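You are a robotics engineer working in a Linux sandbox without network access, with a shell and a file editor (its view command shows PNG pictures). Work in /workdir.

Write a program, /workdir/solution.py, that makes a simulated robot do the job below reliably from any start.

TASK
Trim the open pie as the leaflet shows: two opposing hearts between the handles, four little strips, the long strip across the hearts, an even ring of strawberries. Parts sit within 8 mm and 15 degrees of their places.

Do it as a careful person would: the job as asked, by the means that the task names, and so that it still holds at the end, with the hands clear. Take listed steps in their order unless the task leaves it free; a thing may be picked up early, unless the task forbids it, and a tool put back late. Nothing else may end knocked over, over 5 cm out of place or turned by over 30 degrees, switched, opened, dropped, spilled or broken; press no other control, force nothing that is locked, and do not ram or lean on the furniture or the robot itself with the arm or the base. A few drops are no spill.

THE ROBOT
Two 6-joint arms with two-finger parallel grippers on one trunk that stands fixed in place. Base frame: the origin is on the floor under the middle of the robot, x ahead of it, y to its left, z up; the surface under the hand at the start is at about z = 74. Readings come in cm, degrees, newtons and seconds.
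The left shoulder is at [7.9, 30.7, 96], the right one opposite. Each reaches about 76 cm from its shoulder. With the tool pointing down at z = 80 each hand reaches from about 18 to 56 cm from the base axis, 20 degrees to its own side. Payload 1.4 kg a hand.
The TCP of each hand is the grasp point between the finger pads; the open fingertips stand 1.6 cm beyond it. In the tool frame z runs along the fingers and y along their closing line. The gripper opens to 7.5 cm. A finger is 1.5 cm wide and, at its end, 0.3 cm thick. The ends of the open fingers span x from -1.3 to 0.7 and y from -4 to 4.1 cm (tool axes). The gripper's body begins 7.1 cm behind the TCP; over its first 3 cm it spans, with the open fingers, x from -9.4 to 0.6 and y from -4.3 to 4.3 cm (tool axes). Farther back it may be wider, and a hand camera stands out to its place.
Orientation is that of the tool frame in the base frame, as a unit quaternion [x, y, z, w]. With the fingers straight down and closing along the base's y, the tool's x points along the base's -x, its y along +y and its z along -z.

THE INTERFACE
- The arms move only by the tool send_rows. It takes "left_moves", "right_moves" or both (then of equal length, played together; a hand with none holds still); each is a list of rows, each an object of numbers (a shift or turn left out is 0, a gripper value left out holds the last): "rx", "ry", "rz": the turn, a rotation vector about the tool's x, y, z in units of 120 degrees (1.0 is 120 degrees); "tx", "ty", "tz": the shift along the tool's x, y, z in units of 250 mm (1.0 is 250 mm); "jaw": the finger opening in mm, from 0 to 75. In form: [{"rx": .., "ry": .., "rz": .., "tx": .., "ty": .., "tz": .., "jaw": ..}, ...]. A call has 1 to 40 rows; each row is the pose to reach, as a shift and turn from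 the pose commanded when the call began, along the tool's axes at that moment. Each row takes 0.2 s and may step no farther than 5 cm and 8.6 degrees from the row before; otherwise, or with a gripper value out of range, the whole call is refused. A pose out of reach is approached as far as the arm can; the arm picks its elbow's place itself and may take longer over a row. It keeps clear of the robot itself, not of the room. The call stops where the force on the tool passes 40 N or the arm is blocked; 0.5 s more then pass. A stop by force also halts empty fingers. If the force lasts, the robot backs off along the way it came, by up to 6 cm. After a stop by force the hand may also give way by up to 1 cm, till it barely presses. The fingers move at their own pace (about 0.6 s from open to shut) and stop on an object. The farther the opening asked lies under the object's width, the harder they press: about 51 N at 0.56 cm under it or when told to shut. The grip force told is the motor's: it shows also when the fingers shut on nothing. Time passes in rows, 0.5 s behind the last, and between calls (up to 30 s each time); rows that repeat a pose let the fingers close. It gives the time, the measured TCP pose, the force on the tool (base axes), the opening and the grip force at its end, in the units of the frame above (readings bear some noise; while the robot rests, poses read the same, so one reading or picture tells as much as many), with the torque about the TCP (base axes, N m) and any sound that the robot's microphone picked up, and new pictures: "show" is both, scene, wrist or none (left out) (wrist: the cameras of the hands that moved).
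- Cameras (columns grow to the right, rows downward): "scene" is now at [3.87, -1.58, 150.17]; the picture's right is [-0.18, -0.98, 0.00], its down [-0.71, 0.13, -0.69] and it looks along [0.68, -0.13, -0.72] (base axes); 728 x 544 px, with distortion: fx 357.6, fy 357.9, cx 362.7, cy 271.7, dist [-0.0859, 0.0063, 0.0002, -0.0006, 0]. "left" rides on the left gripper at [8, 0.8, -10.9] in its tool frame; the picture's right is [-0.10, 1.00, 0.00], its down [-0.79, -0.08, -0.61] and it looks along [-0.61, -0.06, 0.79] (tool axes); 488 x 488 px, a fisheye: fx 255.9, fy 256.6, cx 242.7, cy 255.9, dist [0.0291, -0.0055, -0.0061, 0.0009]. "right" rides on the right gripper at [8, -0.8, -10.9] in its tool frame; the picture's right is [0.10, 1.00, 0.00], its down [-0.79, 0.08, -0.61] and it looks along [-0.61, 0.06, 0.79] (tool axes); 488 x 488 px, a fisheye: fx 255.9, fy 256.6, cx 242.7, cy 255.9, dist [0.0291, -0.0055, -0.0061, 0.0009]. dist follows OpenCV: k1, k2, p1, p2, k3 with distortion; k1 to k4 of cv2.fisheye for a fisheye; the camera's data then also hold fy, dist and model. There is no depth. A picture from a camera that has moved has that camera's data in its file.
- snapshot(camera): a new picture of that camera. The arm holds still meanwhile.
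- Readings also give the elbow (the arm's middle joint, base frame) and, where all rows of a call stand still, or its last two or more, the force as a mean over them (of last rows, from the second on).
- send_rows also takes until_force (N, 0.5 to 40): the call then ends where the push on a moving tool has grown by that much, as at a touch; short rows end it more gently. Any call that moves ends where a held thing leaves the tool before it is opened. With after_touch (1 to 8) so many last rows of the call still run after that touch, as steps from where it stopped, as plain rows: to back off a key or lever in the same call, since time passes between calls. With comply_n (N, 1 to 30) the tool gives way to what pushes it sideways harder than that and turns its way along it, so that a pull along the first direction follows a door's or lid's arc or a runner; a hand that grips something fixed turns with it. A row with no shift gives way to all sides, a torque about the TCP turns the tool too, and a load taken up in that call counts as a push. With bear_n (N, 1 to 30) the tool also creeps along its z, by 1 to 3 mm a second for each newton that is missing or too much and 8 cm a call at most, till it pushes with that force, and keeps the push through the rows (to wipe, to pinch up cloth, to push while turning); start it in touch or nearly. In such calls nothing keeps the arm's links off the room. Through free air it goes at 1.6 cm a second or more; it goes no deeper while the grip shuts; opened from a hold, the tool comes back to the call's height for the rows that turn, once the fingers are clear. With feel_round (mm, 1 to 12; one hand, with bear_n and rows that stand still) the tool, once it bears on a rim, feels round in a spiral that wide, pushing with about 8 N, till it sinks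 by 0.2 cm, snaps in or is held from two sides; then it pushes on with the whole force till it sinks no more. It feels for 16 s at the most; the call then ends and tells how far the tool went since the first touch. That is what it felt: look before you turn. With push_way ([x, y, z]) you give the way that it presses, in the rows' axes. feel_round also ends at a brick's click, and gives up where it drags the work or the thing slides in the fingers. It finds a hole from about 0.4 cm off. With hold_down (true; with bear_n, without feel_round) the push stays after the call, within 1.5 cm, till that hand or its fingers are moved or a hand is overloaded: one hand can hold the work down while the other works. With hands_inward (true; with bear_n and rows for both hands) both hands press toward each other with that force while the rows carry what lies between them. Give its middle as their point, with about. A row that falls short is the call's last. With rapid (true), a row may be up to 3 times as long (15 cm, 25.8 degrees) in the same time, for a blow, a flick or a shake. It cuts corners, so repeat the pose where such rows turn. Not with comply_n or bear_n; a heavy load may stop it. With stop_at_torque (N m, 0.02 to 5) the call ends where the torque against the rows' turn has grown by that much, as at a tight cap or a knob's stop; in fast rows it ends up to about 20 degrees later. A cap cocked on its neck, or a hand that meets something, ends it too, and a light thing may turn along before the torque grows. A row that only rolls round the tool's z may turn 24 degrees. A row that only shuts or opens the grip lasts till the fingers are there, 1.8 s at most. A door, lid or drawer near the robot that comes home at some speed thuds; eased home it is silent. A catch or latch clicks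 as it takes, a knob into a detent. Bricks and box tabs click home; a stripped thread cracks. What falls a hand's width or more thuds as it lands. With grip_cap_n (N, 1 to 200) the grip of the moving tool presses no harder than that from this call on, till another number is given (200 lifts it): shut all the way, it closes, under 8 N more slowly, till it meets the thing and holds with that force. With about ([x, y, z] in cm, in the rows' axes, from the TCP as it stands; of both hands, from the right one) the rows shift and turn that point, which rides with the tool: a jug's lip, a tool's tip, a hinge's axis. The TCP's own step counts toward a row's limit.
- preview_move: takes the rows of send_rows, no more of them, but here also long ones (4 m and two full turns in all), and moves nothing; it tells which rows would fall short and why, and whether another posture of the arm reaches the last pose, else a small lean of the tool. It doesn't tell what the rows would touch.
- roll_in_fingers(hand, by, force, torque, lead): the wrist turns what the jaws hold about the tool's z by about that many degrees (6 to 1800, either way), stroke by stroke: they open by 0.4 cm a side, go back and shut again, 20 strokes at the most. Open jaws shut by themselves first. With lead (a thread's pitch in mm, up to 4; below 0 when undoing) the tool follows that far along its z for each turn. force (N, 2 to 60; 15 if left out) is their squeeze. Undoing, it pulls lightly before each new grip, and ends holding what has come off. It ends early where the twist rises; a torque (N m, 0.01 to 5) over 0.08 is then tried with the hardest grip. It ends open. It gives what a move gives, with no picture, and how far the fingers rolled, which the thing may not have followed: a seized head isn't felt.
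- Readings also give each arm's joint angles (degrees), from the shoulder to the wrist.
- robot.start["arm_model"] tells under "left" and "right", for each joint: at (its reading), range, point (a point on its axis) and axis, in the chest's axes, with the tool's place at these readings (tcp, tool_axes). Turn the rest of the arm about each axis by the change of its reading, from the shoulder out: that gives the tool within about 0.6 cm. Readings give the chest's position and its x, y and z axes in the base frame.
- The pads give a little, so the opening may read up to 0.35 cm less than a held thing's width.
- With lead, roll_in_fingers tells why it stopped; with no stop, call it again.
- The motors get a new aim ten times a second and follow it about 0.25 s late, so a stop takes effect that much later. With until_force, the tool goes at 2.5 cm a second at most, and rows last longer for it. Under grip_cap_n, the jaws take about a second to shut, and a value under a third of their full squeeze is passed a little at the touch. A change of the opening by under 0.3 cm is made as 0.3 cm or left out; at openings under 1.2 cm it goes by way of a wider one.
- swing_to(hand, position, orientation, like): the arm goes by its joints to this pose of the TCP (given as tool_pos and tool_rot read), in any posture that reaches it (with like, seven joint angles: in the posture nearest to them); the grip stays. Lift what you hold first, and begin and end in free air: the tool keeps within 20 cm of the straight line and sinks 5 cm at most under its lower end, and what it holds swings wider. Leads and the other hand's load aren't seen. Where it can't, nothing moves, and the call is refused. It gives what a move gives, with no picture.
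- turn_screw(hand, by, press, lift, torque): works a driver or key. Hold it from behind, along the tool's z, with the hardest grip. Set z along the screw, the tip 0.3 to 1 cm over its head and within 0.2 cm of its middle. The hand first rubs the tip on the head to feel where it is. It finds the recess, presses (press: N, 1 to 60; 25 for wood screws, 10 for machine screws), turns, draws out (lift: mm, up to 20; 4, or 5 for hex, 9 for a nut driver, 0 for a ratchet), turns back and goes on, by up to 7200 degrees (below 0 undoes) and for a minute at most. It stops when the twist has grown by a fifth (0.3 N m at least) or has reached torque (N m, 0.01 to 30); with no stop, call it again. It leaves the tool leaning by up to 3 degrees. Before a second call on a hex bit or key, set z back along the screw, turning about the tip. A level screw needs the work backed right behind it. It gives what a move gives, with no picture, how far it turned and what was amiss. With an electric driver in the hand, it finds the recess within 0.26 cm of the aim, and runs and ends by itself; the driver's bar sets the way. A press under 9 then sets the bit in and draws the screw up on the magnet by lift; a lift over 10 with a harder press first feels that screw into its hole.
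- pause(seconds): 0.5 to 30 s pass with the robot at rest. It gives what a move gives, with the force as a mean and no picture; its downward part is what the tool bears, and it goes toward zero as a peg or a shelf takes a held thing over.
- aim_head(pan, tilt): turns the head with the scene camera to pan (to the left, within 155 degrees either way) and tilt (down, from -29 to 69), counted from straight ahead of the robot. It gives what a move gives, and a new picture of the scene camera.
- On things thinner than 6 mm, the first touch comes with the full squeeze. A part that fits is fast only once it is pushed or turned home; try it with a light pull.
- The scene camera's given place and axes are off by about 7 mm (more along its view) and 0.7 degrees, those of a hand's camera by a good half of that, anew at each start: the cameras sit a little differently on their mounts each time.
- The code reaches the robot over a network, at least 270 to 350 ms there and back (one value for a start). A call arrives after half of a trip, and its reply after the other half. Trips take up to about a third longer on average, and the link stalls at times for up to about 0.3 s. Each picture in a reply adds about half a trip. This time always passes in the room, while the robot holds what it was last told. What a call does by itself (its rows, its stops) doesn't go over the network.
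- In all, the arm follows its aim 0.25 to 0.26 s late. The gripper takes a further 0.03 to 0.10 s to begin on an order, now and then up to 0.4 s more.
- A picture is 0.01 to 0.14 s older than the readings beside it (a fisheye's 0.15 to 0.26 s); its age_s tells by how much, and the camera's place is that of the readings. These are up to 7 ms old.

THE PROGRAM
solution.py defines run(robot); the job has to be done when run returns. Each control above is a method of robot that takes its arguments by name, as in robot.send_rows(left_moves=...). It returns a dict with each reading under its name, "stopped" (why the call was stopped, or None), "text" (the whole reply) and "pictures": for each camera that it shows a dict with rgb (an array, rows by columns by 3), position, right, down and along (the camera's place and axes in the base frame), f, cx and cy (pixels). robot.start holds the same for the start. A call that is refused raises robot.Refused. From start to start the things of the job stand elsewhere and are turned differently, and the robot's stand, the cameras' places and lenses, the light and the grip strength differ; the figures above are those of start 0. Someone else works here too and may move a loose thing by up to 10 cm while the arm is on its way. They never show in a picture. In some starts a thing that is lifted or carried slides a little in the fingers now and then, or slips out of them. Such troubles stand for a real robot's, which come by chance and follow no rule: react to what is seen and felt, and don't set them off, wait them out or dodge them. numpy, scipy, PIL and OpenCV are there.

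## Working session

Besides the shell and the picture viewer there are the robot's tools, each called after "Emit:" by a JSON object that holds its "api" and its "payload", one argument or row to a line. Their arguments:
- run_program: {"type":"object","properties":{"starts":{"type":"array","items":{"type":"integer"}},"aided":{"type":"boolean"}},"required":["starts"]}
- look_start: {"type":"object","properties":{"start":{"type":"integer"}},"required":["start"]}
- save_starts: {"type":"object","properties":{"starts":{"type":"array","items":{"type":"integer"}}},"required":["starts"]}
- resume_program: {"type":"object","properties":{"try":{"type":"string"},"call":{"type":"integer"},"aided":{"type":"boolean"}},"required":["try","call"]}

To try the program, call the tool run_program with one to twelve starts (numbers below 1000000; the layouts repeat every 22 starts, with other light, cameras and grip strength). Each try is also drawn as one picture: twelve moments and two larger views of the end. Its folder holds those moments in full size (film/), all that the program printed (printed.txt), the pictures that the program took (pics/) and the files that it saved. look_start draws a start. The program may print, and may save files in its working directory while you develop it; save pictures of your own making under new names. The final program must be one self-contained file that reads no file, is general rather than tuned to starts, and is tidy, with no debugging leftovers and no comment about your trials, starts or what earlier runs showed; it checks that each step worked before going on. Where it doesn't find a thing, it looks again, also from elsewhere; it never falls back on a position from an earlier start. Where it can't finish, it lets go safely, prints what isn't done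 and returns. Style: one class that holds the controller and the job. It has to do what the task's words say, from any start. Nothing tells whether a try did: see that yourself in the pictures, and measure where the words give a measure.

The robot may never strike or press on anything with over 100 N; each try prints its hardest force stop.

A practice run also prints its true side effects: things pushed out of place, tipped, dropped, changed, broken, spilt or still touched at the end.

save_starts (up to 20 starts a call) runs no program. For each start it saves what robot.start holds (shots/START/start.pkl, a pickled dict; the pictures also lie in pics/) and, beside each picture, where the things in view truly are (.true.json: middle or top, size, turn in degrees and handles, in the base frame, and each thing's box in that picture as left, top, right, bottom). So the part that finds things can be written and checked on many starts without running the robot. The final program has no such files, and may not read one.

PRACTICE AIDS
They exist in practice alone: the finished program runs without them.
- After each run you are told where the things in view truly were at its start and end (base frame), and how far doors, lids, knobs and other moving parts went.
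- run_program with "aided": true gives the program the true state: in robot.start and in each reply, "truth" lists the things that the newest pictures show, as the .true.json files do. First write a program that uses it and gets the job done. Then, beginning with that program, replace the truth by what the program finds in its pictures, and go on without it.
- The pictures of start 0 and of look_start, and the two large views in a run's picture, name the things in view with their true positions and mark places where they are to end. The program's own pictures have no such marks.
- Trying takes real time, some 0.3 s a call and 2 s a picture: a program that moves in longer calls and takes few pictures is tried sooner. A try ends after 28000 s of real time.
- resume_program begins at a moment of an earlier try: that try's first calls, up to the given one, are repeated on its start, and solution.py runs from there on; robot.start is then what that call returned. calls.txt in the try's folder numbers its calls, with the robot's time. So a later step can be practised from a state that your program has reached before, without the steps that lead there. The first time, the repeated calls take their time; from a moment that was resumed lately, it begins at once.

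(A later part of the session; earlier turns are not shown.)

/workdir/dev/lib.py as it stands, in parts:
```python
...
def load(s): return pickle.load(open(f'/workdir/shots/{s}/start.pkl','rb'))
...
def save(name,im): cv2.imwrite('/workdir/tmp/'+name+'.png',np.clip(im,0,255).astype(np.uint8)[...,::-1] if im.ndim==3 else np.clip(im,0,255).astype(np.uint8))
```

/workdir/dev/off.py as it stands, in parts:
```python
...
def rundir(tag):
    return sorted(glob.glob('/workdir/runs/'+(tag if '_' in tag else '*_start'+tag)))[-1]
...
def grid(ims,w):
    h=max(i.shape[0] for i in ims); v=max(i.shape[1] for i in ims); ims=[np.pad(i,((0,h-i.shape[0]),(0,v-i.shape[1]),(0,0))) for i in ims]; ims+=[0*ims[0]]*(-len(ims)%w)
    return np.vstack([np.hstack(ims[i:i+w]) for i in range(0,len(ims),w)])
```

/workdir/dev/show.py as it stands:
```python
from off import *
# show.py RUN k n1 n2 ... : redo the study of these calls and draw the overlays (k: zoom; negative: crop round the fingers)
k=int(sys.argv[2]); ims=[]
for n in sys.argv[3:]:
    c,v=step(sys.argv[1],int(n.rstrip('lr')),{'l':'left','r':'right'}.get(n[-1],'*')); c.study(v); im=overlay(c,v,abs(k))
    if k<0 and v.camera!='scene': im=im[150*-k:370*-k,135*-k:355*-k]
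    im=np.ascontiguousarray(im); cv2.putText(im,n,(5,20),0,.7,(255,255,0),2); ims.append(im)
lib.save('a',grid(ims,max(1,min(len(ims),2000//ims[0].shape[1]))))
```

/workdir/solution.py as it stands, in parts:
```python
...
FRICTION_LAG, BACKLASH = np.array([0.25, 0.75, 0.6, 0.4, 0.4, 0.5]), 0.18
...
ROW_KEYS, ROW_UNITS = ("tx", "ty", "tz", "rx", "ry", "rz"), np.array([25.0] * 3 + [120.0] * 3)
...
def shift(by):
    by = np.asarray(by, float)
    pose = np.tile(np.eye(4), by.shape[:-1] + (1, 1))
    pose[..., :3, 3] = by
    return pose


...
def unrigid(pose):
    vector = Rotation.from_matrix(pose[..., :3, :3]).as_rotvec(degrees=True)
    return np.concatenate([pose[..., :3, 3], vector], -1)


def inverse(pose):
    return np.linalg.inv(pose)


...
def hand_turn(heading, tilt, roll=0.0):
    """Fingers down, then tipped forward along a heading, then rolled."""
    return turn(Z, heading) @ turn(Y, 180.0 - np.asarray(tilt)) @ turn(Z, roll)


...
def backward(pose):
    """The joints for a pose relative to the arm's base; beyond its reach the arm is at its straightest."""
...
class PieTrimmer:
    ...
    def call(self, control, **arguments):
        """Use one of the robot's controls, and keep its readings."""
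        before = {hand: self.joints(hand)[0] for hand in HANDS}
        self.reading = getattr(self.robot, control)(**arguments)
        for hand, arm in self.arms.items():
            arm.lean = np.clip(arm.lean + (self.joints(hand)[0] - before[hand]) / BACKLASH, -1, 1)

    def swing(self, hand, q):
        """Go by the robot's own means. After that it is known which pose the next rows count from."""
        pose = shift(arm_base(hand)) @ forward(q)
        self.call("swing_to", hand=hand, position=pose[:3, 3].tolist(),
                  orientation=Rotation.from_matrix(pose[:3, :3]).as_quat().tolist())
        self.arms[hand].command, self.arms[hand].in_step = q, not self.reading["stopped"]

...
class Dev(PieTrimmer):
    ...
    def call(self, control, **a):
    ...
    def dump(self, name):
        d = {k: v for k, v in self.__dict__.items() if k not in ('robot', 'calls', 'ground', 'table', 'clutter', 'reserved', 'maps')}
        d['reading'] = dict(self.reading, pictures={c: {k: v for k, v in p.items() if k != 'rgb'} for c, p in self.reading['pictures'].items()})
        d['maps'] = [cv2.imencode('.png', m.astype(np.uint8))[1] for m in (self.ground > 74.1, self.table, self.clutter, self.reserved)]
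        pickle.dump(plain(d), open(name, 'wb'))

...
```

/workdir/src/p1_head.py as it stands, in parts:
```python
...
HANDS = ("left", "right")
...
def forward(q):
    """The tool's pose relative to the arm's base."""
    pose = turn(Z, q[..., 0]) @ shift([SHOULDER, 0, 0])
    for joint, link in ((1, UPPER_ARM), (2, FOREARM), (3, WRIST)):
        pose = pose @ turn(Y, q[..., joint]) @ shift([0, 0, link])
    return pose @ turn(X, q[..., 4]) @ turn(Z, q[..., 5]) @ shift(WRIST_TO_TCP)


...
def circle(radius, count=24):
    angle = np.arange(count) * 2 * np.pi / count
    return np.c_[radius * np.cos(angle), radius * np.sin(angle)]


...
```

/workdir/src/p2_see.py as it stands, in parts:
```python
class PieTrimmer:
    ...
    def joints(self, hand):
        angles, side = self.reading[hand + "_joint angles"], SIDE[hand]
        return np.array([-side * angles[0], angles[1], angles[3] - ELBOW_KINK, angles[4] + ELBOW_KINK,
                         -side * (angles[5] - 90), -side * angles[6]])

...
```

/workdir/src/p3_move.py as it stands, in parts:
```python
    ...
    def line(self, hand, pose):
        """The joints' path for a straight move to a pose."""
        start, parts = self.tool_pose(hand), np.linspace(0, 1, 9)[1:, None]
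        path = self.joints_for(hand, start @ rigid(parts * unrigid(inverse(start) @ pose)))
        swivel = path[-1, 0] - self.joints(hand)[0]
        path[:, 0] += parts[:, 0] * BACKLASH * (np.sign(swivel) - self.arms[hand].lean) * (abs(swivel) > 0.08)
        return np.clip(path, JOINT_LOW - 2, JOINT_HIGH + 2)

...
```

```bash
cd /workdir && sed -n '31,125p' runs/013_start0/log.txt | sed 's/array//g' | cut -c1-420
```

```text
 21  89.3 PICK berry7 right cost 0.3 at [ 36.53 -20.63  75.71]  to [ 38.  -40.5  75.7] tilt 2/2 w 2.7 jaw 4.1 q [ 23.  32. 105.  45.  -2. -66.]
 23 101.4    look right pick 0.1s cam [-0.06  0.03  0.11 -0.65  0.   -0.15] seen 3 
 24 104.3    look right pick 0.1s cam [ 0.02 -0.01  0.04 -0.24 -0.03 -0.  ] seen 3 
 24 104.3       reach err [ 0.07  0.06 -0.03] [ 0.18 -0.19 -0.  ] F [0.6, -1.3, 1.7]
 25 107.3       reach err [-0.08  0.05  0.01] [ 0.01 -0.22  0.1 ] F [-0.3, -0.1, 1.4]
 25 107.3      settled [-0.08  0.05  0.01]
 26 109.7       reach err [-0.15  0.   -0.09] [-0.54  0.01 -0.38] F [-1.4, -1.0, 1.1]
 27 112.2       reach err [-0.03  0.03 -0.06] [-0.06  0.14 -0.29] F [0.6, 0.2, -2.0]
 27 112.2      settled [-0.03  0.03 -0.06]
 28 114.7      jaw 0.0 2.65 2.5
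 29 117.7    look right pick 0.1s cam [ 0.01 -0.03 -0.03  0.05  0.04  0.01] seen 3  held True [ 0.04  0.02  0.    0.31  0.61 -0.01]
 29 117.7       reach err [ 0.05 -0.    0.04] [-0.03  0.08 -0.01] F [0.1, 0.7, -2.0]
 30 123.7    look right put 0.1s cam [-0.    0.1   0.08  0.01 -0.14 -0.2 ] seen 5 pie held True [ 0.04  0.01 -0.01  0.4   0.89  0.  ]
 31 126.8    look right put 0.2s cam [ 0.   -0.03 -0.01  0.09  0.06  0.12] seen 4  held True [ 0.05 -0.   -0.02  0.51  1.11 -0.01]
 31 126.8       reach err [ 0.12 -0.25  0.07] [0.14 0.07 0.02] F [0.2, 0.9, 0.9]
 32 129.5       reach err [0.13 0.04 0.1 ] [ 0.27 -0.12  0.24] F [-0.4, -1.1, 0.8]
 33 132.0       reach err [-0.    0.05 -0.19] [-0.2  -0.28  0.1 ] F [0.7, 0.9, 0.6]
 34 134.4       reach err [-0.02 -0.05 -0.06] [-0.13 -0.15  0.1 ] F [0.8, -0.4, -2.9]
 34 134.4      settled [-0.02 -0.05 -0.06]
 35 136.8       reach err [ 0.48 -0.23  0.11] [ 0.25 -0.98 -0.04] F [-2.3, 0.8, 0.8]
 36 138.4      jaw 4.1 4.05 0.2
 37 141.5    look right put 0.2s cam [ 0.04 -0.    0.01 -0.04 -0.09 -0.07] seen 5 pie
 37 141.5       reach err [-0.06  0.15 -0.16] [ 0.01  0.14 -0.14] F [0.0, -0.4, -1.8]
 37 141.5 PUT berry7 seen [ 38.57 -40.73  75.7 ] yaw 0  off [ 0.57 -0.23  0.  ]  true [37.8, -41.2, 75.7] yaw -177.0 tilt 0
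 37 141.5 SLIDE -21.0 [ 62.26 -14.85  74.03] 89.28894610709385
 39 153.2    look left slide 0.0s cam [ 0.04 -0.02 -0.01  0.06  0.04  0.04] seen 0 
 40 156.4      jaw 0.0 0.0 0.1
 41 161.1    look right slide 0.1s cam [-0.09 -0.18 -0.07  0.35 -0.31 -0.11] seen 2 pie
 42 164.3      jaw 0.0 0.0 39.0
 43 167.2    look left slide 0.0s cam [ 0. -0. -0.  0.  0.  0.] seen 0 
 43 167.2       reach err [-0.04  0.09 -0.2 ] [ 0.09  0.21 -0.18] F [-0.5, 0.4, 1.0]
 44 170.0       reach err [-0.07  0.06  0.06] [0.03 0.49 0.33] F [-3.3, 2.2, 0.7]
 44 170.0      settled [-0.07  0.06  0.06]
 45 172.8    look right slide 0.0s cam [-0.02  0.03 -0.01 -0.03 -0.07 -0.02] seen 2 
 45 172.8       reach err [-0.14 -0.07 -0.08] [ 0.2   0.23 -0.14] F [-0.8, -0.8, 1.4]
 46 175.7       reach err [-0.13 -0.   -0.1 ] [0.   0.53 0.06] F [0.5, -0.3, 0.9]
 46 175.7      settled [-0.13 -0.   -0.1 ]
 47 178.3       loaded (([67.38, -0.67, 78.18]), ([-0.6, -0.3,  1.6,  2.6,  0.3, -0.2]), [8.0, -2.7, -1.1]) (([ 67.07, -29.44,  77.13]), ([ 0.2, -1.1,  1.8,  2.1, -0.5,  0.1]), [7.4, -0.3, -0.7])
 48 181.1       loaded (([66.74, -0.42, 78.37]), ([-0.8, -0. ,  0.7,  4.6,  1. , -0.4]), [2.9, 0.6, 0.0]) (([ 66.26, -29.43,  77.92]), ([ 0.2, -0.5,  0.4,  4.6, -0.5,  0.1]), [7.4, -0.5, -1.0])
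 49 183.8       loaded (([66.18, -0.34, 78.52]), ([-1.1, -0.3,  1.8,  4.7,  1.6, -0.6]), [8.0, -2.3, -0.1]) (([ 65.81, -29.46,  78.23]), ([ 0.2, -0.5,  1.1,  5.3, -0.7,  0.1]), [5.6, -0.8, -2.8])
 50 186.4       loaded (([65.49, -0.34, 78.79]), ([-1.5,  0.3,  1.6,  5.5,  2.1, -0.5]), [9.0, -2.4, 0.7]) (([ 65.27, -29.46,  78.44]), ([ 0.2, -0.3,  1.7,  5.9, -0.9,  0. ]), [9.3, -0.2, -0.8])
 51 189.1       loaded (([65.14, -0.51, 78.94]), ([-1.8,  0.5,  2.4,  5.8,  2.5, -0.5]), [9.0, -0.7, 0.8]) (([ 64.68, -29.44,  78.48]), ([ 0.3,  0.2,  1.9,  6.7, -1. ,  0.1]), [9.1, -0.8, 0.5])
 52 192.0       loaded (([64.53, -0.52, 78.97]), ([-1.9,  1.2,  2. ,  7.4,  3.3, -0.5]), [8.3, -0.7, 2.7]) (([ 64.17, -29.46,  78.55]), ([ 0.3,  1. ,  1.6,  8.1, -1.1,  0.1]), [9.6, -1.5, 1.7])
 53 195.1       loaded (([63.24, -0.58, 78.96]), ([-2.1,  1.5,  2.6,  8.1,  3.7, -1. ]), [9.0, 0.6, 3.6]) (([ 62.97, -29.43,  78.6 ]), ([ 0.4,  1.3,  2.3,  8.8, -1.2,  0.2]), [5.9, -1.6, 2.7])
 54 198.2       loaded (([62.01, -0.61, 78.96]), ([-2.3,  1.8,  2.9,  9.2,  4.2, -1.1]), [8.8, 0.5, 3.0]) (([ 61.83, -29.46,  78.58]), ([ 0.5,  1.8,  2.6, 10.3, -1.3,  0.3]), [7.2, -2.1, 4.1])
 55 201.8 STOPPED t: 201.8
left_tool_pos: [60.48, -0.69, 78.94]
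left_tool_rot: [0.121, 0.882, -0.064, 0.452]
left_ft_force: [2.0, -1.2, 0.3]
left_mean force: [10.21, 0.81, 4.18]
left_wrist_torque: [-0.02, -0.11, 0.05]
left_gripper_width: 0.0
left_grip_force: 0.0
left_joint angles: [32.2, 58.5, 0.0, 76.7, -8.3, 103.1, 10.0]
left_elbow: [26.69, 16.9, 109.78]
right_tool_pos: [60.84, -29.67, 78.57]
right_tool_rot: [0.0
 56 204.2       loaded (([61.19, -0.73, 79.38]), ([-0.1,  0. ,  0. , -0.8, -0.3,  0. ]), [0.7, -0.5, 0.0])
 57 206.7       reach err [-0.46  0.13 -0.47] [0.6  1.58 0.62] F [-4.2, 2.5, 0.4]
 58 209.7       reach err [-0.14  0.38 -0.99] [-0.35  1.86  0.41] F [0.6, -0.8, -1.5]
 59 212.2       loaded (([ 61.14, -29.57,  78.84]), ([ 0. ,  0. , -0.2, -0.6,  0. ,  0.1]), [1.7, 0.5, 0.6])
 60 214.6       reach err [-0.69  0.03 -0.24] [-0.07  1.9   0.09] F [-5.0, 1.1, 1.3]
 61 217.6       reach err [-0.6   0.02 -0.83] [ 0.01  2.2  -0.05] F [-0.5, -0.2, -1.7]
Trouble: the arm was stopped: stopped in row 11 (left hand): the arm was blocked (hand on something outside); the commanded pose is now the measured one
 62 220.7    look right slide 0.1s cam [-0.08  0.05 -0.03  0.1   0.23 -0.05] seen 5 pie
 62 220.7       reach err [-0.4  -0.02 -0.57] [-0.16  1.84 -0.22] F [0.0, -0.7, -1.7]
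 62 220.7 SLIDE -16.0 [ 57.74 -14.88  74.04] 89.50246134302255
 64 224.7    look left slide 0.1s cam [ 0.07 -0.08 -0.01  0.13  0.15  0.14] seen 2 
 65 228.0      jaw 0.0 0.0 9.6
 67 231.8    look right slide 0.0s cam [ 0.01 -0.01  0.01  0.01 -0.04 -0.1 ] seen 4 pie
 68 235.0      jaw 0.0 0.0 0.1
 69 237.7    look left slide 0.0s cam [-0.    0.01  0.   -0.01 -0.01 -0.01] seen 0 
 69 237.7       reach err [-0.05 -0.26  0.12] [ 0.16 -0.31  0.03] F [1.4, 0.0, 1.1]
 70 240.5       reach err [ 0.08  0.15 -0.14] [-0.05 -0.11 -0.41] F [-1.5, -0.4, 1.2]
 71 243.0       reach err [ 0.06 -0.08 -0.13] [0.16 0.01 0.14] F [-2.7, 1.3, 0.3]
 71 243.0      settled [ 0.06 -0.08 -0.13]
 72 245.7    look right slide 0.0s cam [-0.   -0.04  0.01  0.03  0.03  0.1 ] seen 3 pie
 72 245.7       reach err [-0.02  0.1  -0.08] [-0.06 -0.09 -0.03] F [-1.3, -0.5, 1.5]
 73 248.6       reach err [-0.12 -0.01 -0.09] [ 0.    0.21 -0.  ] F [-1.7, 0.4, 0.7]
 73 248.6      settled [-0.12 -0.01 -0.09]
 74 251.4       loaded (([62.71, -0.6 , 77.89]), ([-0.6, -0.4,  0.6,  2.3,  0.4, -0.4]), [-2.6, 3.6, 0.3]) (([ 62.56, -29.52,  76.95]), ([-0.2, -0.7,  1.4,  1.9, -0.4, -0.2]), [7.4, 0.6, -0.9])
 75 254.3       loaded (([62.24, -0.58, 78.18]), ([-0.8, -0.6,  0.7,  3.8,  1.1, -0.6]), [8.4, -2.7, -0.4]) (([ 62.03, -29.48,  77.54]), ([ 0.1, -0.6,  0.5,  4.6, -0.4, -0.1]), [4.0, -0.5, -1.7])
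 76 256.9       loaded (([61.61, -0.34, 78.4 ]), ([-1.2, -0.4,  1.1,  4.1,  1.8, -0.5]), [3.2, 1.7, -0.5]) (([ 61.37, -29.49,  77.91]), ([ 0. , -0.5,  0.9,  5.4, -0.5,  0. ]), [8.6, -0.2, -0.9])
 77 259.5       loaded (([60.99, -0.42, 78.57]), ([-1.5,  0.1,  1.3,  4.6,  2.4, -0.4]), [9.3, -2.1, 0.8]) (([ 60.8 , -29.48,  78.25]), ([ 0.2,  0.2,  0.8,  6.5, -0.5,  0.1]), [10.3, -0.3, -1.4])
 78 262.1       loaded (([60.56, -0.47, 78.74]), ([-1.7,  0.4,  1.8,  5.2,  3.5, -0.6]), [9.4, -0.5, 1.1]) (([ 60.27, -29.52,  78.23]), ([ 0.3,  0.4,  1.4,  7. , -0.7,  0.3]), [5.2, -1.0, 0.4])
 79 265.0       loaded (([60.15, -0.51, 78.7 ]), ([-2. ,  0.8,  2. ,  6.3,  4.2, -0.8]), [8.9, -0.1, 2.4]) (([ 59.85, -29.51,  78.3 ]), ([ 0.4,  0.9,  1.9,  7.6, -0.9,  0.4]), [4.5, -0.6, 2.5])
 80 268.1       loaded (([58.87, -0.66, 78.84]), ([-2.3,  1.3,  2.3,  7.3,  4.7, -1.3]), [9.7, 0.0, 2.8]) (([ 58.57, -29.51,  78.36]), ([ 0.5,  1.5,  2.3,  8.1, -1.1,  0.5]), [8.0, -1.7, 3.8])
 81 271.1       loaded (([57.7 , -0.61, 78.81]), ([-2.7,  1.8,  2.3,  8.6,  4.9, -1.4]), [10.7, -0.2, 3.4]) (([ 57.55, -29.52,  78.41]), ([ 0.5,  2. ,  2.7,  9.3, -1.4,  0.5]), [8.1, -0.9, 4.7])
 82 274.1       loaded (([56.45, -0.74, 78.87]), ([-2.8,  2.4,  2.7,  9.4,  5.7, -1.3]), [9.9, 0.9, 6.3]) (([ 56.54, -29.53,  78.37]), ([ 0.6,  2.7,  2.8, 11. , -1.8,  0.4]), [7.8, -2.0, 5.9])
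 83 277.7 STOPPED t: 277.7
left_tool_pos: [55.24, -0.85, 78.92]
left_tool_rot: [0.123, 0.913, -0.052, 0.385]
left_ft_force: [1.1, -1.0, -1.3]
left_mean force: [8.15, 2.93, 6.48]
left_wrist_torque: [0.0, -0.12, 0.01]
```

```bash
cd /workdir/dev && python show.py 0 1 39 43 41 45 24 29 31 37; python - <<'EOF'
from off import *
C=pickle.load(open(rundir('0')+'/calls.pkl','rb'))
def J(r,h):
    c=object.__new__(PieTrimmer); c.reading=r; q=c.joints(h); P=forward(q); D=forward(q+1e-3*np.eye(6))
    return q,np.c_[(D[:,:3,3]-P[:3,3])/100/np.radians(1e-3), Rotation.from_matrix(D[:,:3,:3]@P[:3,:3].T).as_rotvec()/np.radians(1e-3)]
A=[];B=[]
for e in C:
    for h in e['hands']:
        r=e['r']
        if r['stopped'] or h+'_mean force' not in r: continue
        q,j=J(r,h); A.append(e['cmd'][h]-q); B.append(-j@np.r_[r[h+'_mean force'],r[h+'_wrist_torque']])
A=np.array(A);B=np.array(B)
for k in range(6): m=np.polyfit(A[:,k],B[:,k],1); print(k,m,np.std(B[:,k]-np.polyval(m,A[:,k])),np.degrees(m[0]))
prev=None
for e in C[21:37]:
    q,_=J(e['r'],'right'); print(e['n'],'lead',e['cmd']['right']-q,'dq',q-prev if prev is not None else '',e['r'].get('right_mean force')); prev=q
EOF
```

```text
0 [1.28 0.  ] 0.20268565677498376 73.29770164033552
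1 [1.04 0.48] 1.236398407431066 59.49688259474037
2 [ 1.58 -0.01] 0.8131685896868606 90.49806540380281
3 [ 0.26 -0.05] 0.7407515981120188 15.073824426052544
4 [0.17 0.01] 0.0941885960738734 9.669837681418432
5 [ 0.1 -0. ] 0.0552091686008698 5.768579133258756
22 lead [ 0.19  0.6   0.12 -0.45 -0.33 -0.51] dq  [-2.08, 0.32, 0.56]
23 lead [ 0.23  0.63  0.39 -0.6  -0.17 -0.35] dq [ 42.3  12.    6.7 -17.   -1.2 -33.6] [0.81, -0.38, 1.75]
24 lead [ 0.23  0.61  0.29 -0.3   0.38  0.33] dq [ 0.3  2.9  1.8 -4.7  0.9  0.3] [0.47, -0.34, 1.68]
25 lead [ 0.2   0.81  0.07 -0.23  0.61  0.19] dq [ 0.1  3.1  1.3 -4.3  0.   0.2] [0.38, -0.43, 1.85]
26 lead [ 0.17  0.53  0.24 -0.66  0.61 -0.02] dq [ 0.   1.9  0.  -1.3  0.  -0.5] [-0.87, -0.29, 1.91]
27 lead [ 0.04 -0.64  0.14 -0.52  0.31  0.51] dq [ 0.1 -0.1  0.1 -0.4  0.3  0.2] [1.54, 0.39, -0.79]
28 lead [ 0.14 -0.64  0.14 -0.32  0.11  0.01] dq [-0.1  0.   0.  -0.2  0.2  0.5] [1.29, 0.39, -0.41]
29 lead [ 0.1  -0.67 -0.46  0.25  0.11 -0.03] dq [ 0.  -7.6 -3.  10.6  0.   0. ] [-0.37, -0.1, -2.35]
30 lead [-0.5   0.49 -0.6   0.32 -0.1   0.08] dq [-40.3   7.6 -12.2   3.1   1.1  49.7] [-4.5, 1.85, 0.44]
31 lead [-0.24  0.34  0.75 -0.85 -0.5  -0.15] dq [-0.8  4.2  2.1 -6.7 -0.7 -0.8] [0.0, 0.47, 1.53]
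32 lead [ 0.06  0.49  0.64 -0.79 -0.67 -0.22] dq [ 0.7  0.8  1.1 -2.3 -0.1  0.6] [-0.44, -0.91, 1.57]
33 lead [-0.28  0.37  0.24 -0.13 -0.33 -0.27] dq [-0.6  0.2  0.5 -0.7 -0.5 -0.4] [0.68, 0.46, 0.82]
34 lead [-0.11 -0.67 -0.68  0.54  0.22 -0.2 ] dq [-0.1 -0.1 -0.2  0.4  0.1 -0.1] [1.24, -0.04, -2.39]
35 lead [ 0.34  0.53 -0.32 -0.19  0.25 -0.04] dq [ 0.3  0.8 -0.3 -1.4  0.1 -0.1] [-3.24, 0.7, 0.87]
36 lead [ 0.24  0.53 -0.32 -0.19  0.15 -0.04] dq [0.1 0.  0.  0.  0.1 0. ] [-2.26, 0.23, 0.73]
37 lead [ 0.07 -0.8  -0.83  0.64  0.15 -0.11] dq [ 0.2 -6.4 -2.7  9.3  0.   0.1] [0.46, -0.12, -2.04]
```

View /workdir/tmp/a.png

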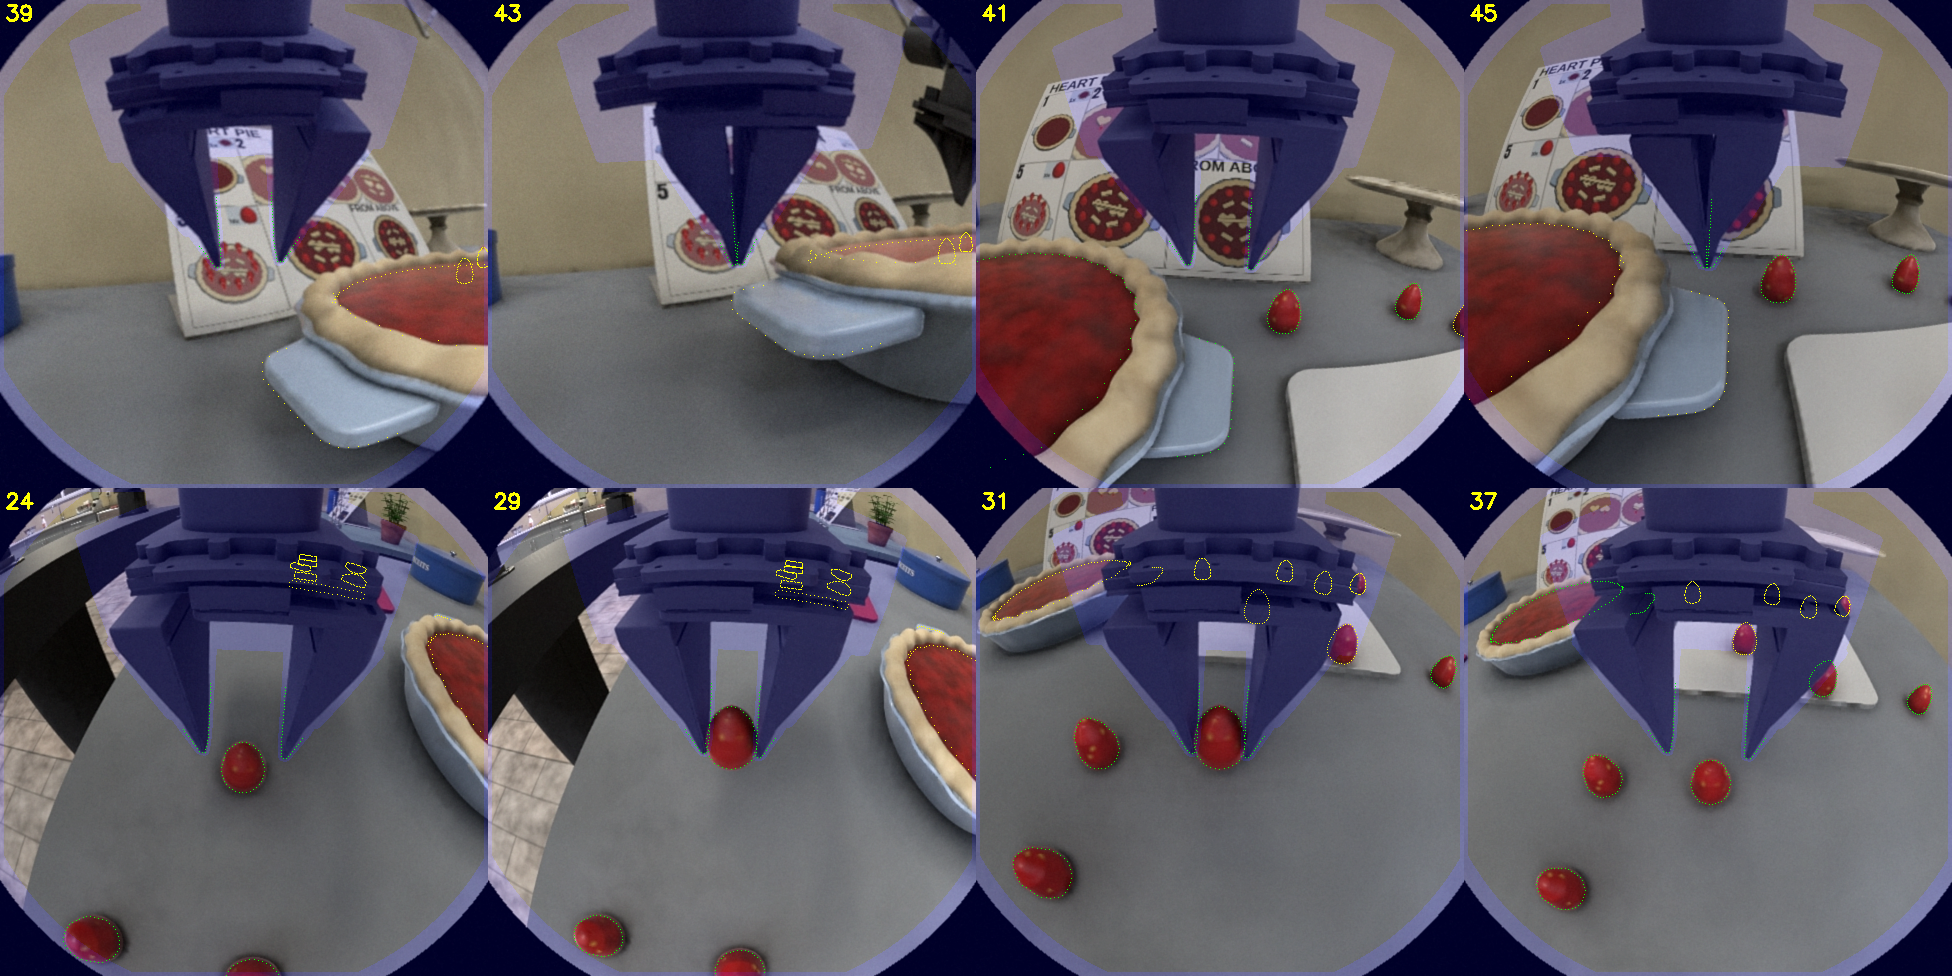

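```bash
cd /workdir/dev && cat > fr.py <<'EOF'
from off import *
import matplotlib; matplotlib.use('Agg'); import matplotlib.pyplot as plt
def J(r,h):
    c=object.__new__(PieTrimmer); c.reading=r; return c.joints(h)
fig,ax=plt.subplots(2,6,figsize=(22,9))
for tag in sys.argv[1:]:
  C=pickle.load(open(rundir(tag)+'/calls.pkl','rb'))
  for i,h in enumerate(HANDS):
    A=[]
    for p,e in zip(C,C[1:]):
        if h in e['hands'] and len(e['hands'])==1 and not e['r']['stopped'] and abs(e['cmd'][h]-p['cmd'][h]).max()>0:
            q=J(e['r'],h); A.append([q-J(p['r'],h),e['cmd'][h]-q,q])
    A=np.array(A)
    for k in range(6): ax[i,k].scatter(np.arcsinh(A[:,0,k]/.3),A[:,1,k],c=A[:,2,1],s=14); ax[i,k].set_ylim(-1.5,1.5); ax[i,k].grid(True)
plt.tight_layout(); plt.savefig('/workdir/tmp/a.png',dpi=80)
EOF
python fr.py 0
```

```text
Traceback (most recent call last):
  File "/workdir/dev/fr.py", line 2, in <module>
    import matplotlib; matplotlib.use('Agg'); import matplotlib.pyplot as plt
    ^^^^^^^^^^^^^^^^^
ModuleNotFoundError: No module named 'matplotlib'
```

```bash
cd /workdir/dev && cat > plot.py <<'EOF'
import numpy as np,cv2
def scatter(x,y,xr,yr,c=None,title='',size=(320,400),gx=1,gy=.5):
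    w,h=size; im=np.full((h,w,3),255,np.uint8)
    fx=lambda v:int((v-xr[0])/(xr[1]-xr[0])*w); fy=lambda v:int(h-(v-yr[0])/(yr[1]-yr[0])*h)
    for g in np.arange(np.ceil(xr[0]/gx),xr[1]/gx)*gx: cv2.line(im,(fx(g),0),(fx(g),h),(0,0,0) if abs(g)<1e-9 else (210,210,210))
    for g in np.arange(np.ceil(yr[0]/gy),yr[1]/gy)*gy: cv2.line(im,(0,fy(g)),(w,fy(g)),(0,0,0) if abs(g)<1e-9 else (210,210,210))
    c=np.zeros(len(x)) if c is None else (np.asarray(c,float)-np.min(c))/(np.ptp(np.asarray(c,float))+1e-9)
    for a,b,k in zip(x,y,c): cv2.circle(im,(fx(a),fy(b)),2,(int(255*k),0,int(255*(1-k))),-1)
    cv2.putText(im,title,(5,15),0,.5,(0,120,0)); cv2.rectangle(im,(0,0),(w-1,h-1),(0,0,0)); return im
EOF
cat > fr.py <<'EOF'
from off import *
from plot import scatter
def J(r,h):
    c=object.__new__(PieTrimmer); c.reading=r; return c.joints(h)
ims=[]
for tag in sys.argv[1:]:
  C=pickle.load(open(rundir(tag)+'/calls.pkl','rb'))
  for i,h in enumerate(HANDS):
    A=[]
    for p,e in zip(C,C[1:]):
        if h in e['hands'] and len(e['hands'])==1 and not e['r']['stopped'] and abs(e['cmd'][h]-p['cmd'][h]).max()>0:
            q=J(e['r'],h); A.append([q-J(p['r'],h),e['cmd'][h]-q,q])
    A=np.array(A)
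    for k in range(6): ims.append(scatter(np.arcsinh(A[:,0,k]/.3),A[:,1,k],(-6,6),(-1.5,1.5),A[:,2,1],h+str(k)))
lib.save('a',grid(ims,6))
EOF
python fr.py 0
```

```text
(no output)
```

View /workdir/tmp/a.png

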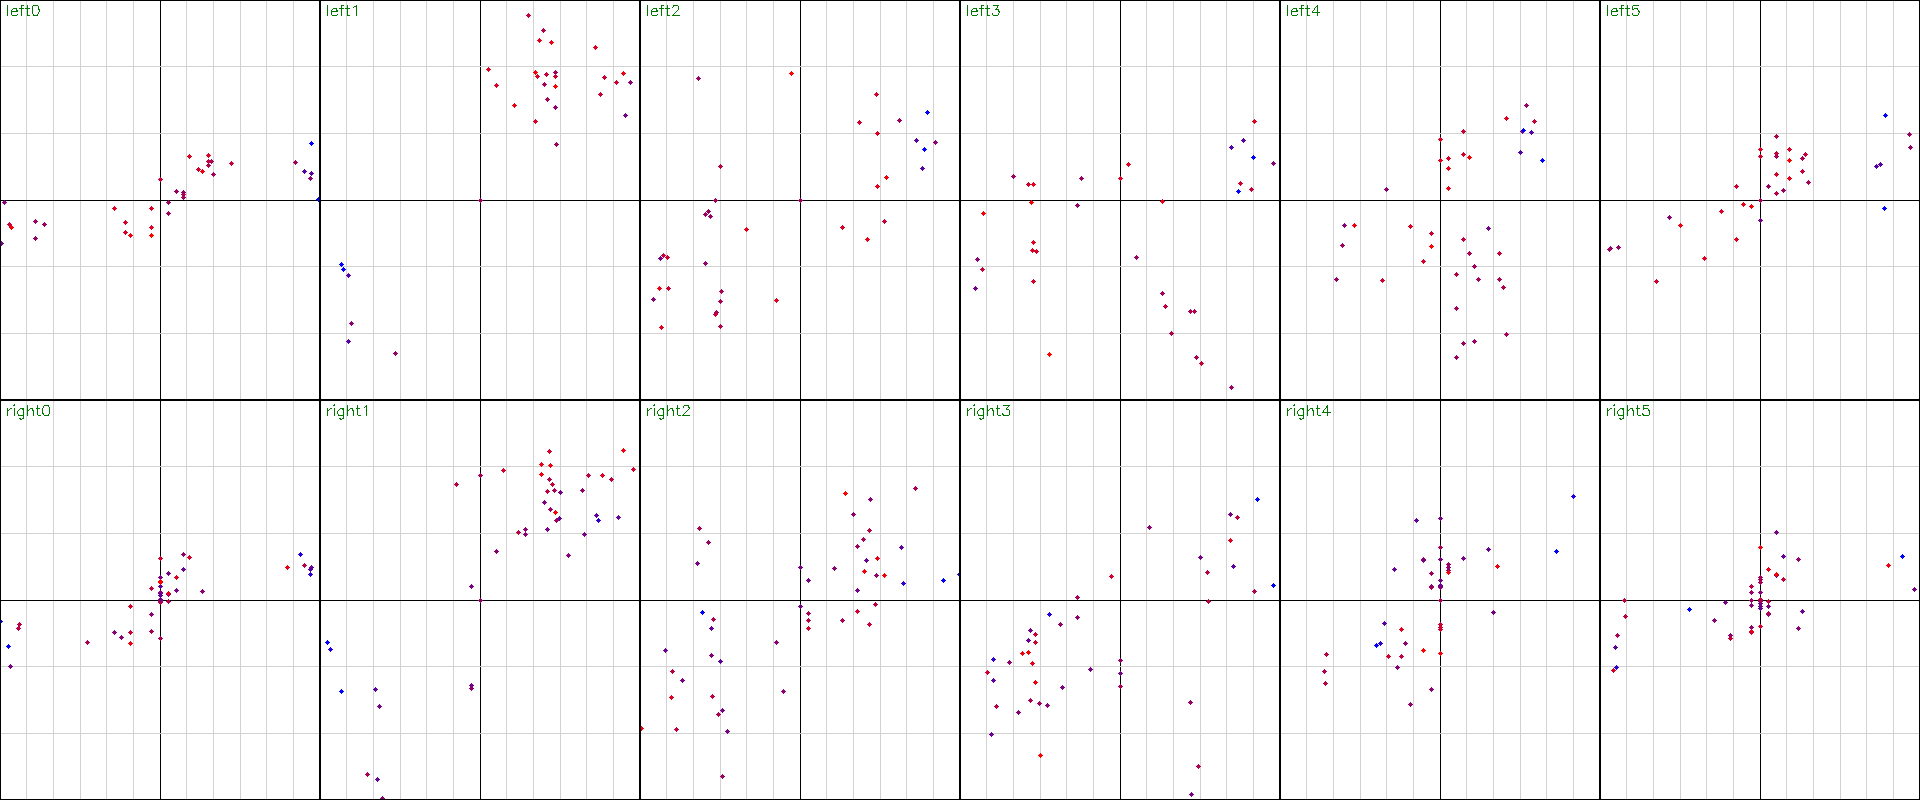

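```bash
cd /workdir && cat > dev/exp1.py <<'EOF'

def run(robot):
    c = PieTrimmer(robot); h = 'right'; arm = c.arms[h]; rng = np.random.default_rng(0); log = []
    q0 = backward(shift([42, 8, -8]) @ hand_turn(25, 15)); c.swing(h, q0)
    def go(asked):
        rows = unrigid(inverse(forward(arm.command)) @ forward(np.array(asked))) / ROW_UNITS
        c.call('send_rows', right_moves=[dict(zip(ROW_KEYS, r.tolist())) for r in rows], show='none'); arm.command = asked[-1]
    for style in ('ease', 'step', 'dither', 'over'):
        for k in range(26):
            q = c.joints(h); t = q0 + rng.uniform(-.6, .6, 6); way = np.sign(t - q); end = t + way * FRICTION_LAG
            if style == 'ease': go([q + way * FRICTION_LAG + (t - q) * s for s in (0, .15, .5, .85, 1, 1, 1)])
            if style == 'step': go([end])
            if style == 'dither': go([t + FRICTION_LAG * a for a in (2, -1.8, 1.6, -1.4, 1.2, -1, .8, -.5, 0)])
            if style == 'over': go([t - way * FRICTION_LAG * 2.0, t - way * FRICTION_LAG * 2.0, end])
            log.append((style, q, t, arm.command, c.joints(h), c.reading))
    import pickle; pickle.dump(log, open('log.pkl', 'wb'))
EOF
cat src/p?_*.py dev/exp1.py > solution.py
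```

```text
(no output)
```

Emit:
{"api": "run_program", "payload": {
  "starts": [1,2]
}}

```text
start 1: the program ran to its end; ended at 195 s after 105 calls; force stops 0; side effects: none; picture: runs/014_start1/film.png
truly, at the start (base frame, cm): thick pastry heart middle [54.3, 27.8, 75.2], turned -75.0 degrees; thick pastry heart middle [55.4, 21.5, 75.2], turned -158.0 degrees; little pastry strip middle [45.0, 24.9, 75.2], turned -137.0 degrees; little pastry strip middle [47.2, 22.3, 75.2], turned 27.0 degrees; little pastry strip middle [49.1, 18.0, 75.2], turned 19.0 degrees; little pastry strip middle [49.8, 13.9, 75.2], turned -122.0 degrees; long pastry strip middle [56.3, 10.5, 75.2], turned 25.0 degrees; hulled strawberry middle [48.8, -30.0, 75.2], turned 46.0 degrees; hulled strawberry middle [68.8, -54.7, 75.7], turned 19.0 degrees; hulled strawberry middle [36.8, -33.7, 75.7], turned -103.0 degrees; hulled strawberry middle [73.7, -33.9, 75.7], turned -175.0 degrees; hulled strawberry middle [42.0, -33.0, 75.7], turned -153.0 degrees; hulled strawberry middle [37.5, -26.4, 75.7], turned -39.0 degrees; hulled strawberry middle [51.6, -44.1, 76.5], turned 76.0 degrees; hulled strawberry middle [38.9, -47.5, 75.7], turned 132.0 degrees; hulled strawberry middle [69.2, -35.5, 75.2], turned -89.0 degrees
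truly, at the end (base frame, cm): thick pastry heart middle [54.3, 27.8, 75.2], turned -75.0 degrees; thick pastry heart middle [55.4, 21.5, 75.2], turned -158.0 degrees; little pastry strip middle [45.0, 24.9, 75.2], turned -137.0 degrees; little pastry strip middle [47.2, 22.3, 75.2], turned 27.0 degrees; little pastry strip middle [49.1, 18.0, 75.2], turned 19.0 degrees; little pastry strip middle [49.8, 13.9, 75.2], turned -122.0 degrees; long pastry strip middle [56.3, 10.5, 75.2], turned 25.0 degrees; hulled strawberry middle [48.8, -30.0, 75.2], turned 46.0 degrees; hulled strawberry middle [68.8, -54.7, 75.7], turned 19.0 degrees; hulled strawberry middle [36.8, -33.7, 75.7], turned -103.0 degrees; hulled strawberry middle [73.7, -33.9, 75.7], turned -175.0 degrees; hulled strawberry middle [42.0, -33.0, 75.7], turned -153.0 degrees; hulled strawberry middle [37.5, -26.4, 75.7], turned -39.0 degrees; hulled strawberry middle [51.6, -44.1, 76.5], turned 76.0 degrees; hulled strawberry middle [38.9, -47.5, 75.7], turned 132.0 degrees; hulled strawberry middle [69.2, -35.5, 75.2], turned -89.0 degrees

start 2: the program ran to its end; ended at 196 s after 105 calls; force stops 0; side effects: none; picture: runs/014_start2/film.png
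truly, at the start (base frame, cm): thick pastry heart middle [54.9, 43.0, 75.2], turned -112.0 degrees; thick pastry heart middle [51.2, 35.6, 75.2], turned -98.0 degrees; little pastry strip middle [46.0, 48.5, 75.2], turned -20.0 degrees; little pastry strip middle [44.7, 44.0, 75.2], turned -12.0 degrees; little pastry strip middle [43.4, 39.4, 75.2], turned -20.0 degrees; little pastry strip middle [42.0, 34.9, 75.2], turned -12.0 degrees; long pastry strip middle [44.1, 29.1, 75.2], turned -14.0 degrees; hulled strawberry middle [70.2, -23.6, 75.7], turned 51.0 degrees; hulled strawberry middle [58.3, -16.9, 76.5], turned -105.0 degrees; hulled strawberry middle [44.3, -8.1, 75.7], turned 87.0 degrees; hulled strawberry middle [39.7, -28.5, 75.7], turned 177.0 degrees; hulled strawberry middle [72.0, -18.4, 75.7], turned -178.0 degrees; hulled strawberry middle [57.5, -47.7, 75.7], turned 7.0 degrees; hulled strawberry middle [43.3, -38.9, 75.7], turned -131.0 degrees; hulled strawberry middle [33.4, -22.1, 75.7], turned 68.0 degrees; hulled strawberry middle [50.3, -17.1, 76.5], turned 162.0 degrees
truly, at the end (base frame, cm): thick pastry heart middle [54.9, 43.0, 75.2], turned -112.0 degrees; thick pastry heart middle [51.2, 35.6, 75.2], turned -98.0 degrees; little pastry strip middle [46.0, 48.5, 75.2], turned -20.0 degrees; little pastry strip middle [44.7, 44.0, 75.2], turned -12.0 degrees; little pastry strip middle [43.4, 39.4, 75.2], turned -20.0 degrees; little pastry strip middle [42.0, 34.9, 75.2], turned -12.0 degrees; long pastry strip middle [44.1, 29.1, 75.2], turned -14.0 degrees; hulled strawberry middle [70.2, -23.6, 75.7], turned 51.0 degrees; hulled strawberry middle [58.3, -16.9, 76.5], turned -105.0 degrees; hulled strawberry middle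 [44.3, -8.1, 75.7], turned 87.0 degrees; hulled strawberry middle [39.7, -28.5, 75.7], turned 177.0 degrees; hulled strawberry middle [72.0, -18.4, 75.7], turned -178.0 degrees; hulled strawberry middle [57.5, -47.7, 75.7], turned 7.0 degrees; hulled strawberry middle [43.3, -38.9, 75.7], turned -131.0 degrees; hulled strawberry middle [33.4, -22.1, 75.7], turned 68.0 degrees; hulled strawberry middle [50.3, -17.1, 76.5], turned 162.0 degrees
```

```bash
cd /workdir/dev && ls -l --time-style=full-iso ../solution.py ../runs/014_start*/log.pkl && cat > e1.py <<'EOF'
from off import *
from plot import scatter
ims=[]
for s in ('1','2'):
    L=pickle.load(open(rundir(s)+'/log.pkl','rb'))
    for style in ('ease','step','dither','over'):
        q,t,cmd,e=[np.array([x[k] for x in L if x[0]==style][1:]) for k in (1,2,3,4)]
        way=np.sign(t-q); lead=cmd-e; res=[];P=[]
        for k in range(6):
            A=np.c_[np.ones(len(q)),way[:,k]]; m=np.linalg.lstsq(A,lead[:,k],rcond=None)[0]; res.append(lead[:,k]-A@m); P.append(m)
            if s=='1': ims.append(scatter((t-q)[:,k],lead[:,k],(-1.5,1.5),(-1.5,1.5),title=style+str(k),size=(300,250),gx=.5))
        res=np.array(res).T; d=forward(t+res)[:,:3,3]-forward(t)[:,:3,3]
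        print(s,style,'sag',np.array(P)[:,0],'lag',np.array(P)[:,1],'res',res.std(0),'cart',d.std(0))
lib.save('a',grid(ims,6))
EOF
python e1.py
```

```text
-rw-r--r-- 1 agent agent 236450 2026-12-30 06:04:04.142416278 +0000 ../runs/014_start1/log.pkl
-rw-r--r-- 1 agent agent 235752 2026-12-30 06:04:05.714416344 +0000 ../runs/014_start2/log.pkl
-rw-r--r-- 1 agent agent  70744 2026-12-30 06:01:53.934410786 +0000 ../solution.py
1 ease sag [ 0.   -0.17  0.02 -0.06 -0.05 -0.02] lag [0.26 0.77 0.27 0.27 0.36 0.31] res [0.08 0.17 0.18 0.18 0.13 0.09] cart [0.1  0.06 0.11]
1 step sag [-0.01  0.05 -0.28  0.01  0.03 -0.  ] lag [0.31 0.89 0.5  0.22 0.34 0.29] res [0.13 0.22 0.34 0.19 0.09 0.14] cart [0.13 0.09 0.14]
1 dither sag [-0.03 -0.16  0.03 -0.07 -0.02  0.01] lag [ 0.03  0.05  0.03 -0.03 -0.01 -0.01] res [0.09 0.2  0.23 0.18 0.09 0.13] cart [0.07 0.07 0.11]
1 over sag [-0.   -0.14  0.06 -0.16  0.07  0.  ] lag [0.28 1.   0.55 0.31 0.37 0.36] res [0.1  0.21 0.32 0.21 0.13 0.16] cart [0.09 0.06 0.13]
2 ease sag [-0.   -0.15 -0.05 -0.05  0.01 -0.  ] lag [0.27 0.79 0.37 0.16 0.35 0.33] res [0.08 0.15 0.16 0.16 0.13 0.13] cart [0.08 0.07 0.11]
2 step sag [-0.01 -0.12 -0.08 -0.02 -0.05  0.01] lag [0.28 0.87 0.48 0.25 0.32 0.34] res [0.09 0.16 0.28 0.18 0.13 0.13] cart [0.13 0.06 0.16]
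2 dither sag [-0.03 -0.19  0.02 -0.04 -0.01  0.01] lag [ 0.07  0.07  0.03 -0.08  0.03  0.  ] res [0.06 0.1  0.14 0.15 0.06 0.06] cart [0.07 0.06 0.07]
2 over sag [-0.02 -0.21 -0.08 -0.05 -0.02 -0.03] lag [0.3  0.95 0.56 0.27 0.33 0.29] res [0.1  0.15 0.24 0.21 0.13 0.15] cart [0.08 0.07 0.1 ]
```

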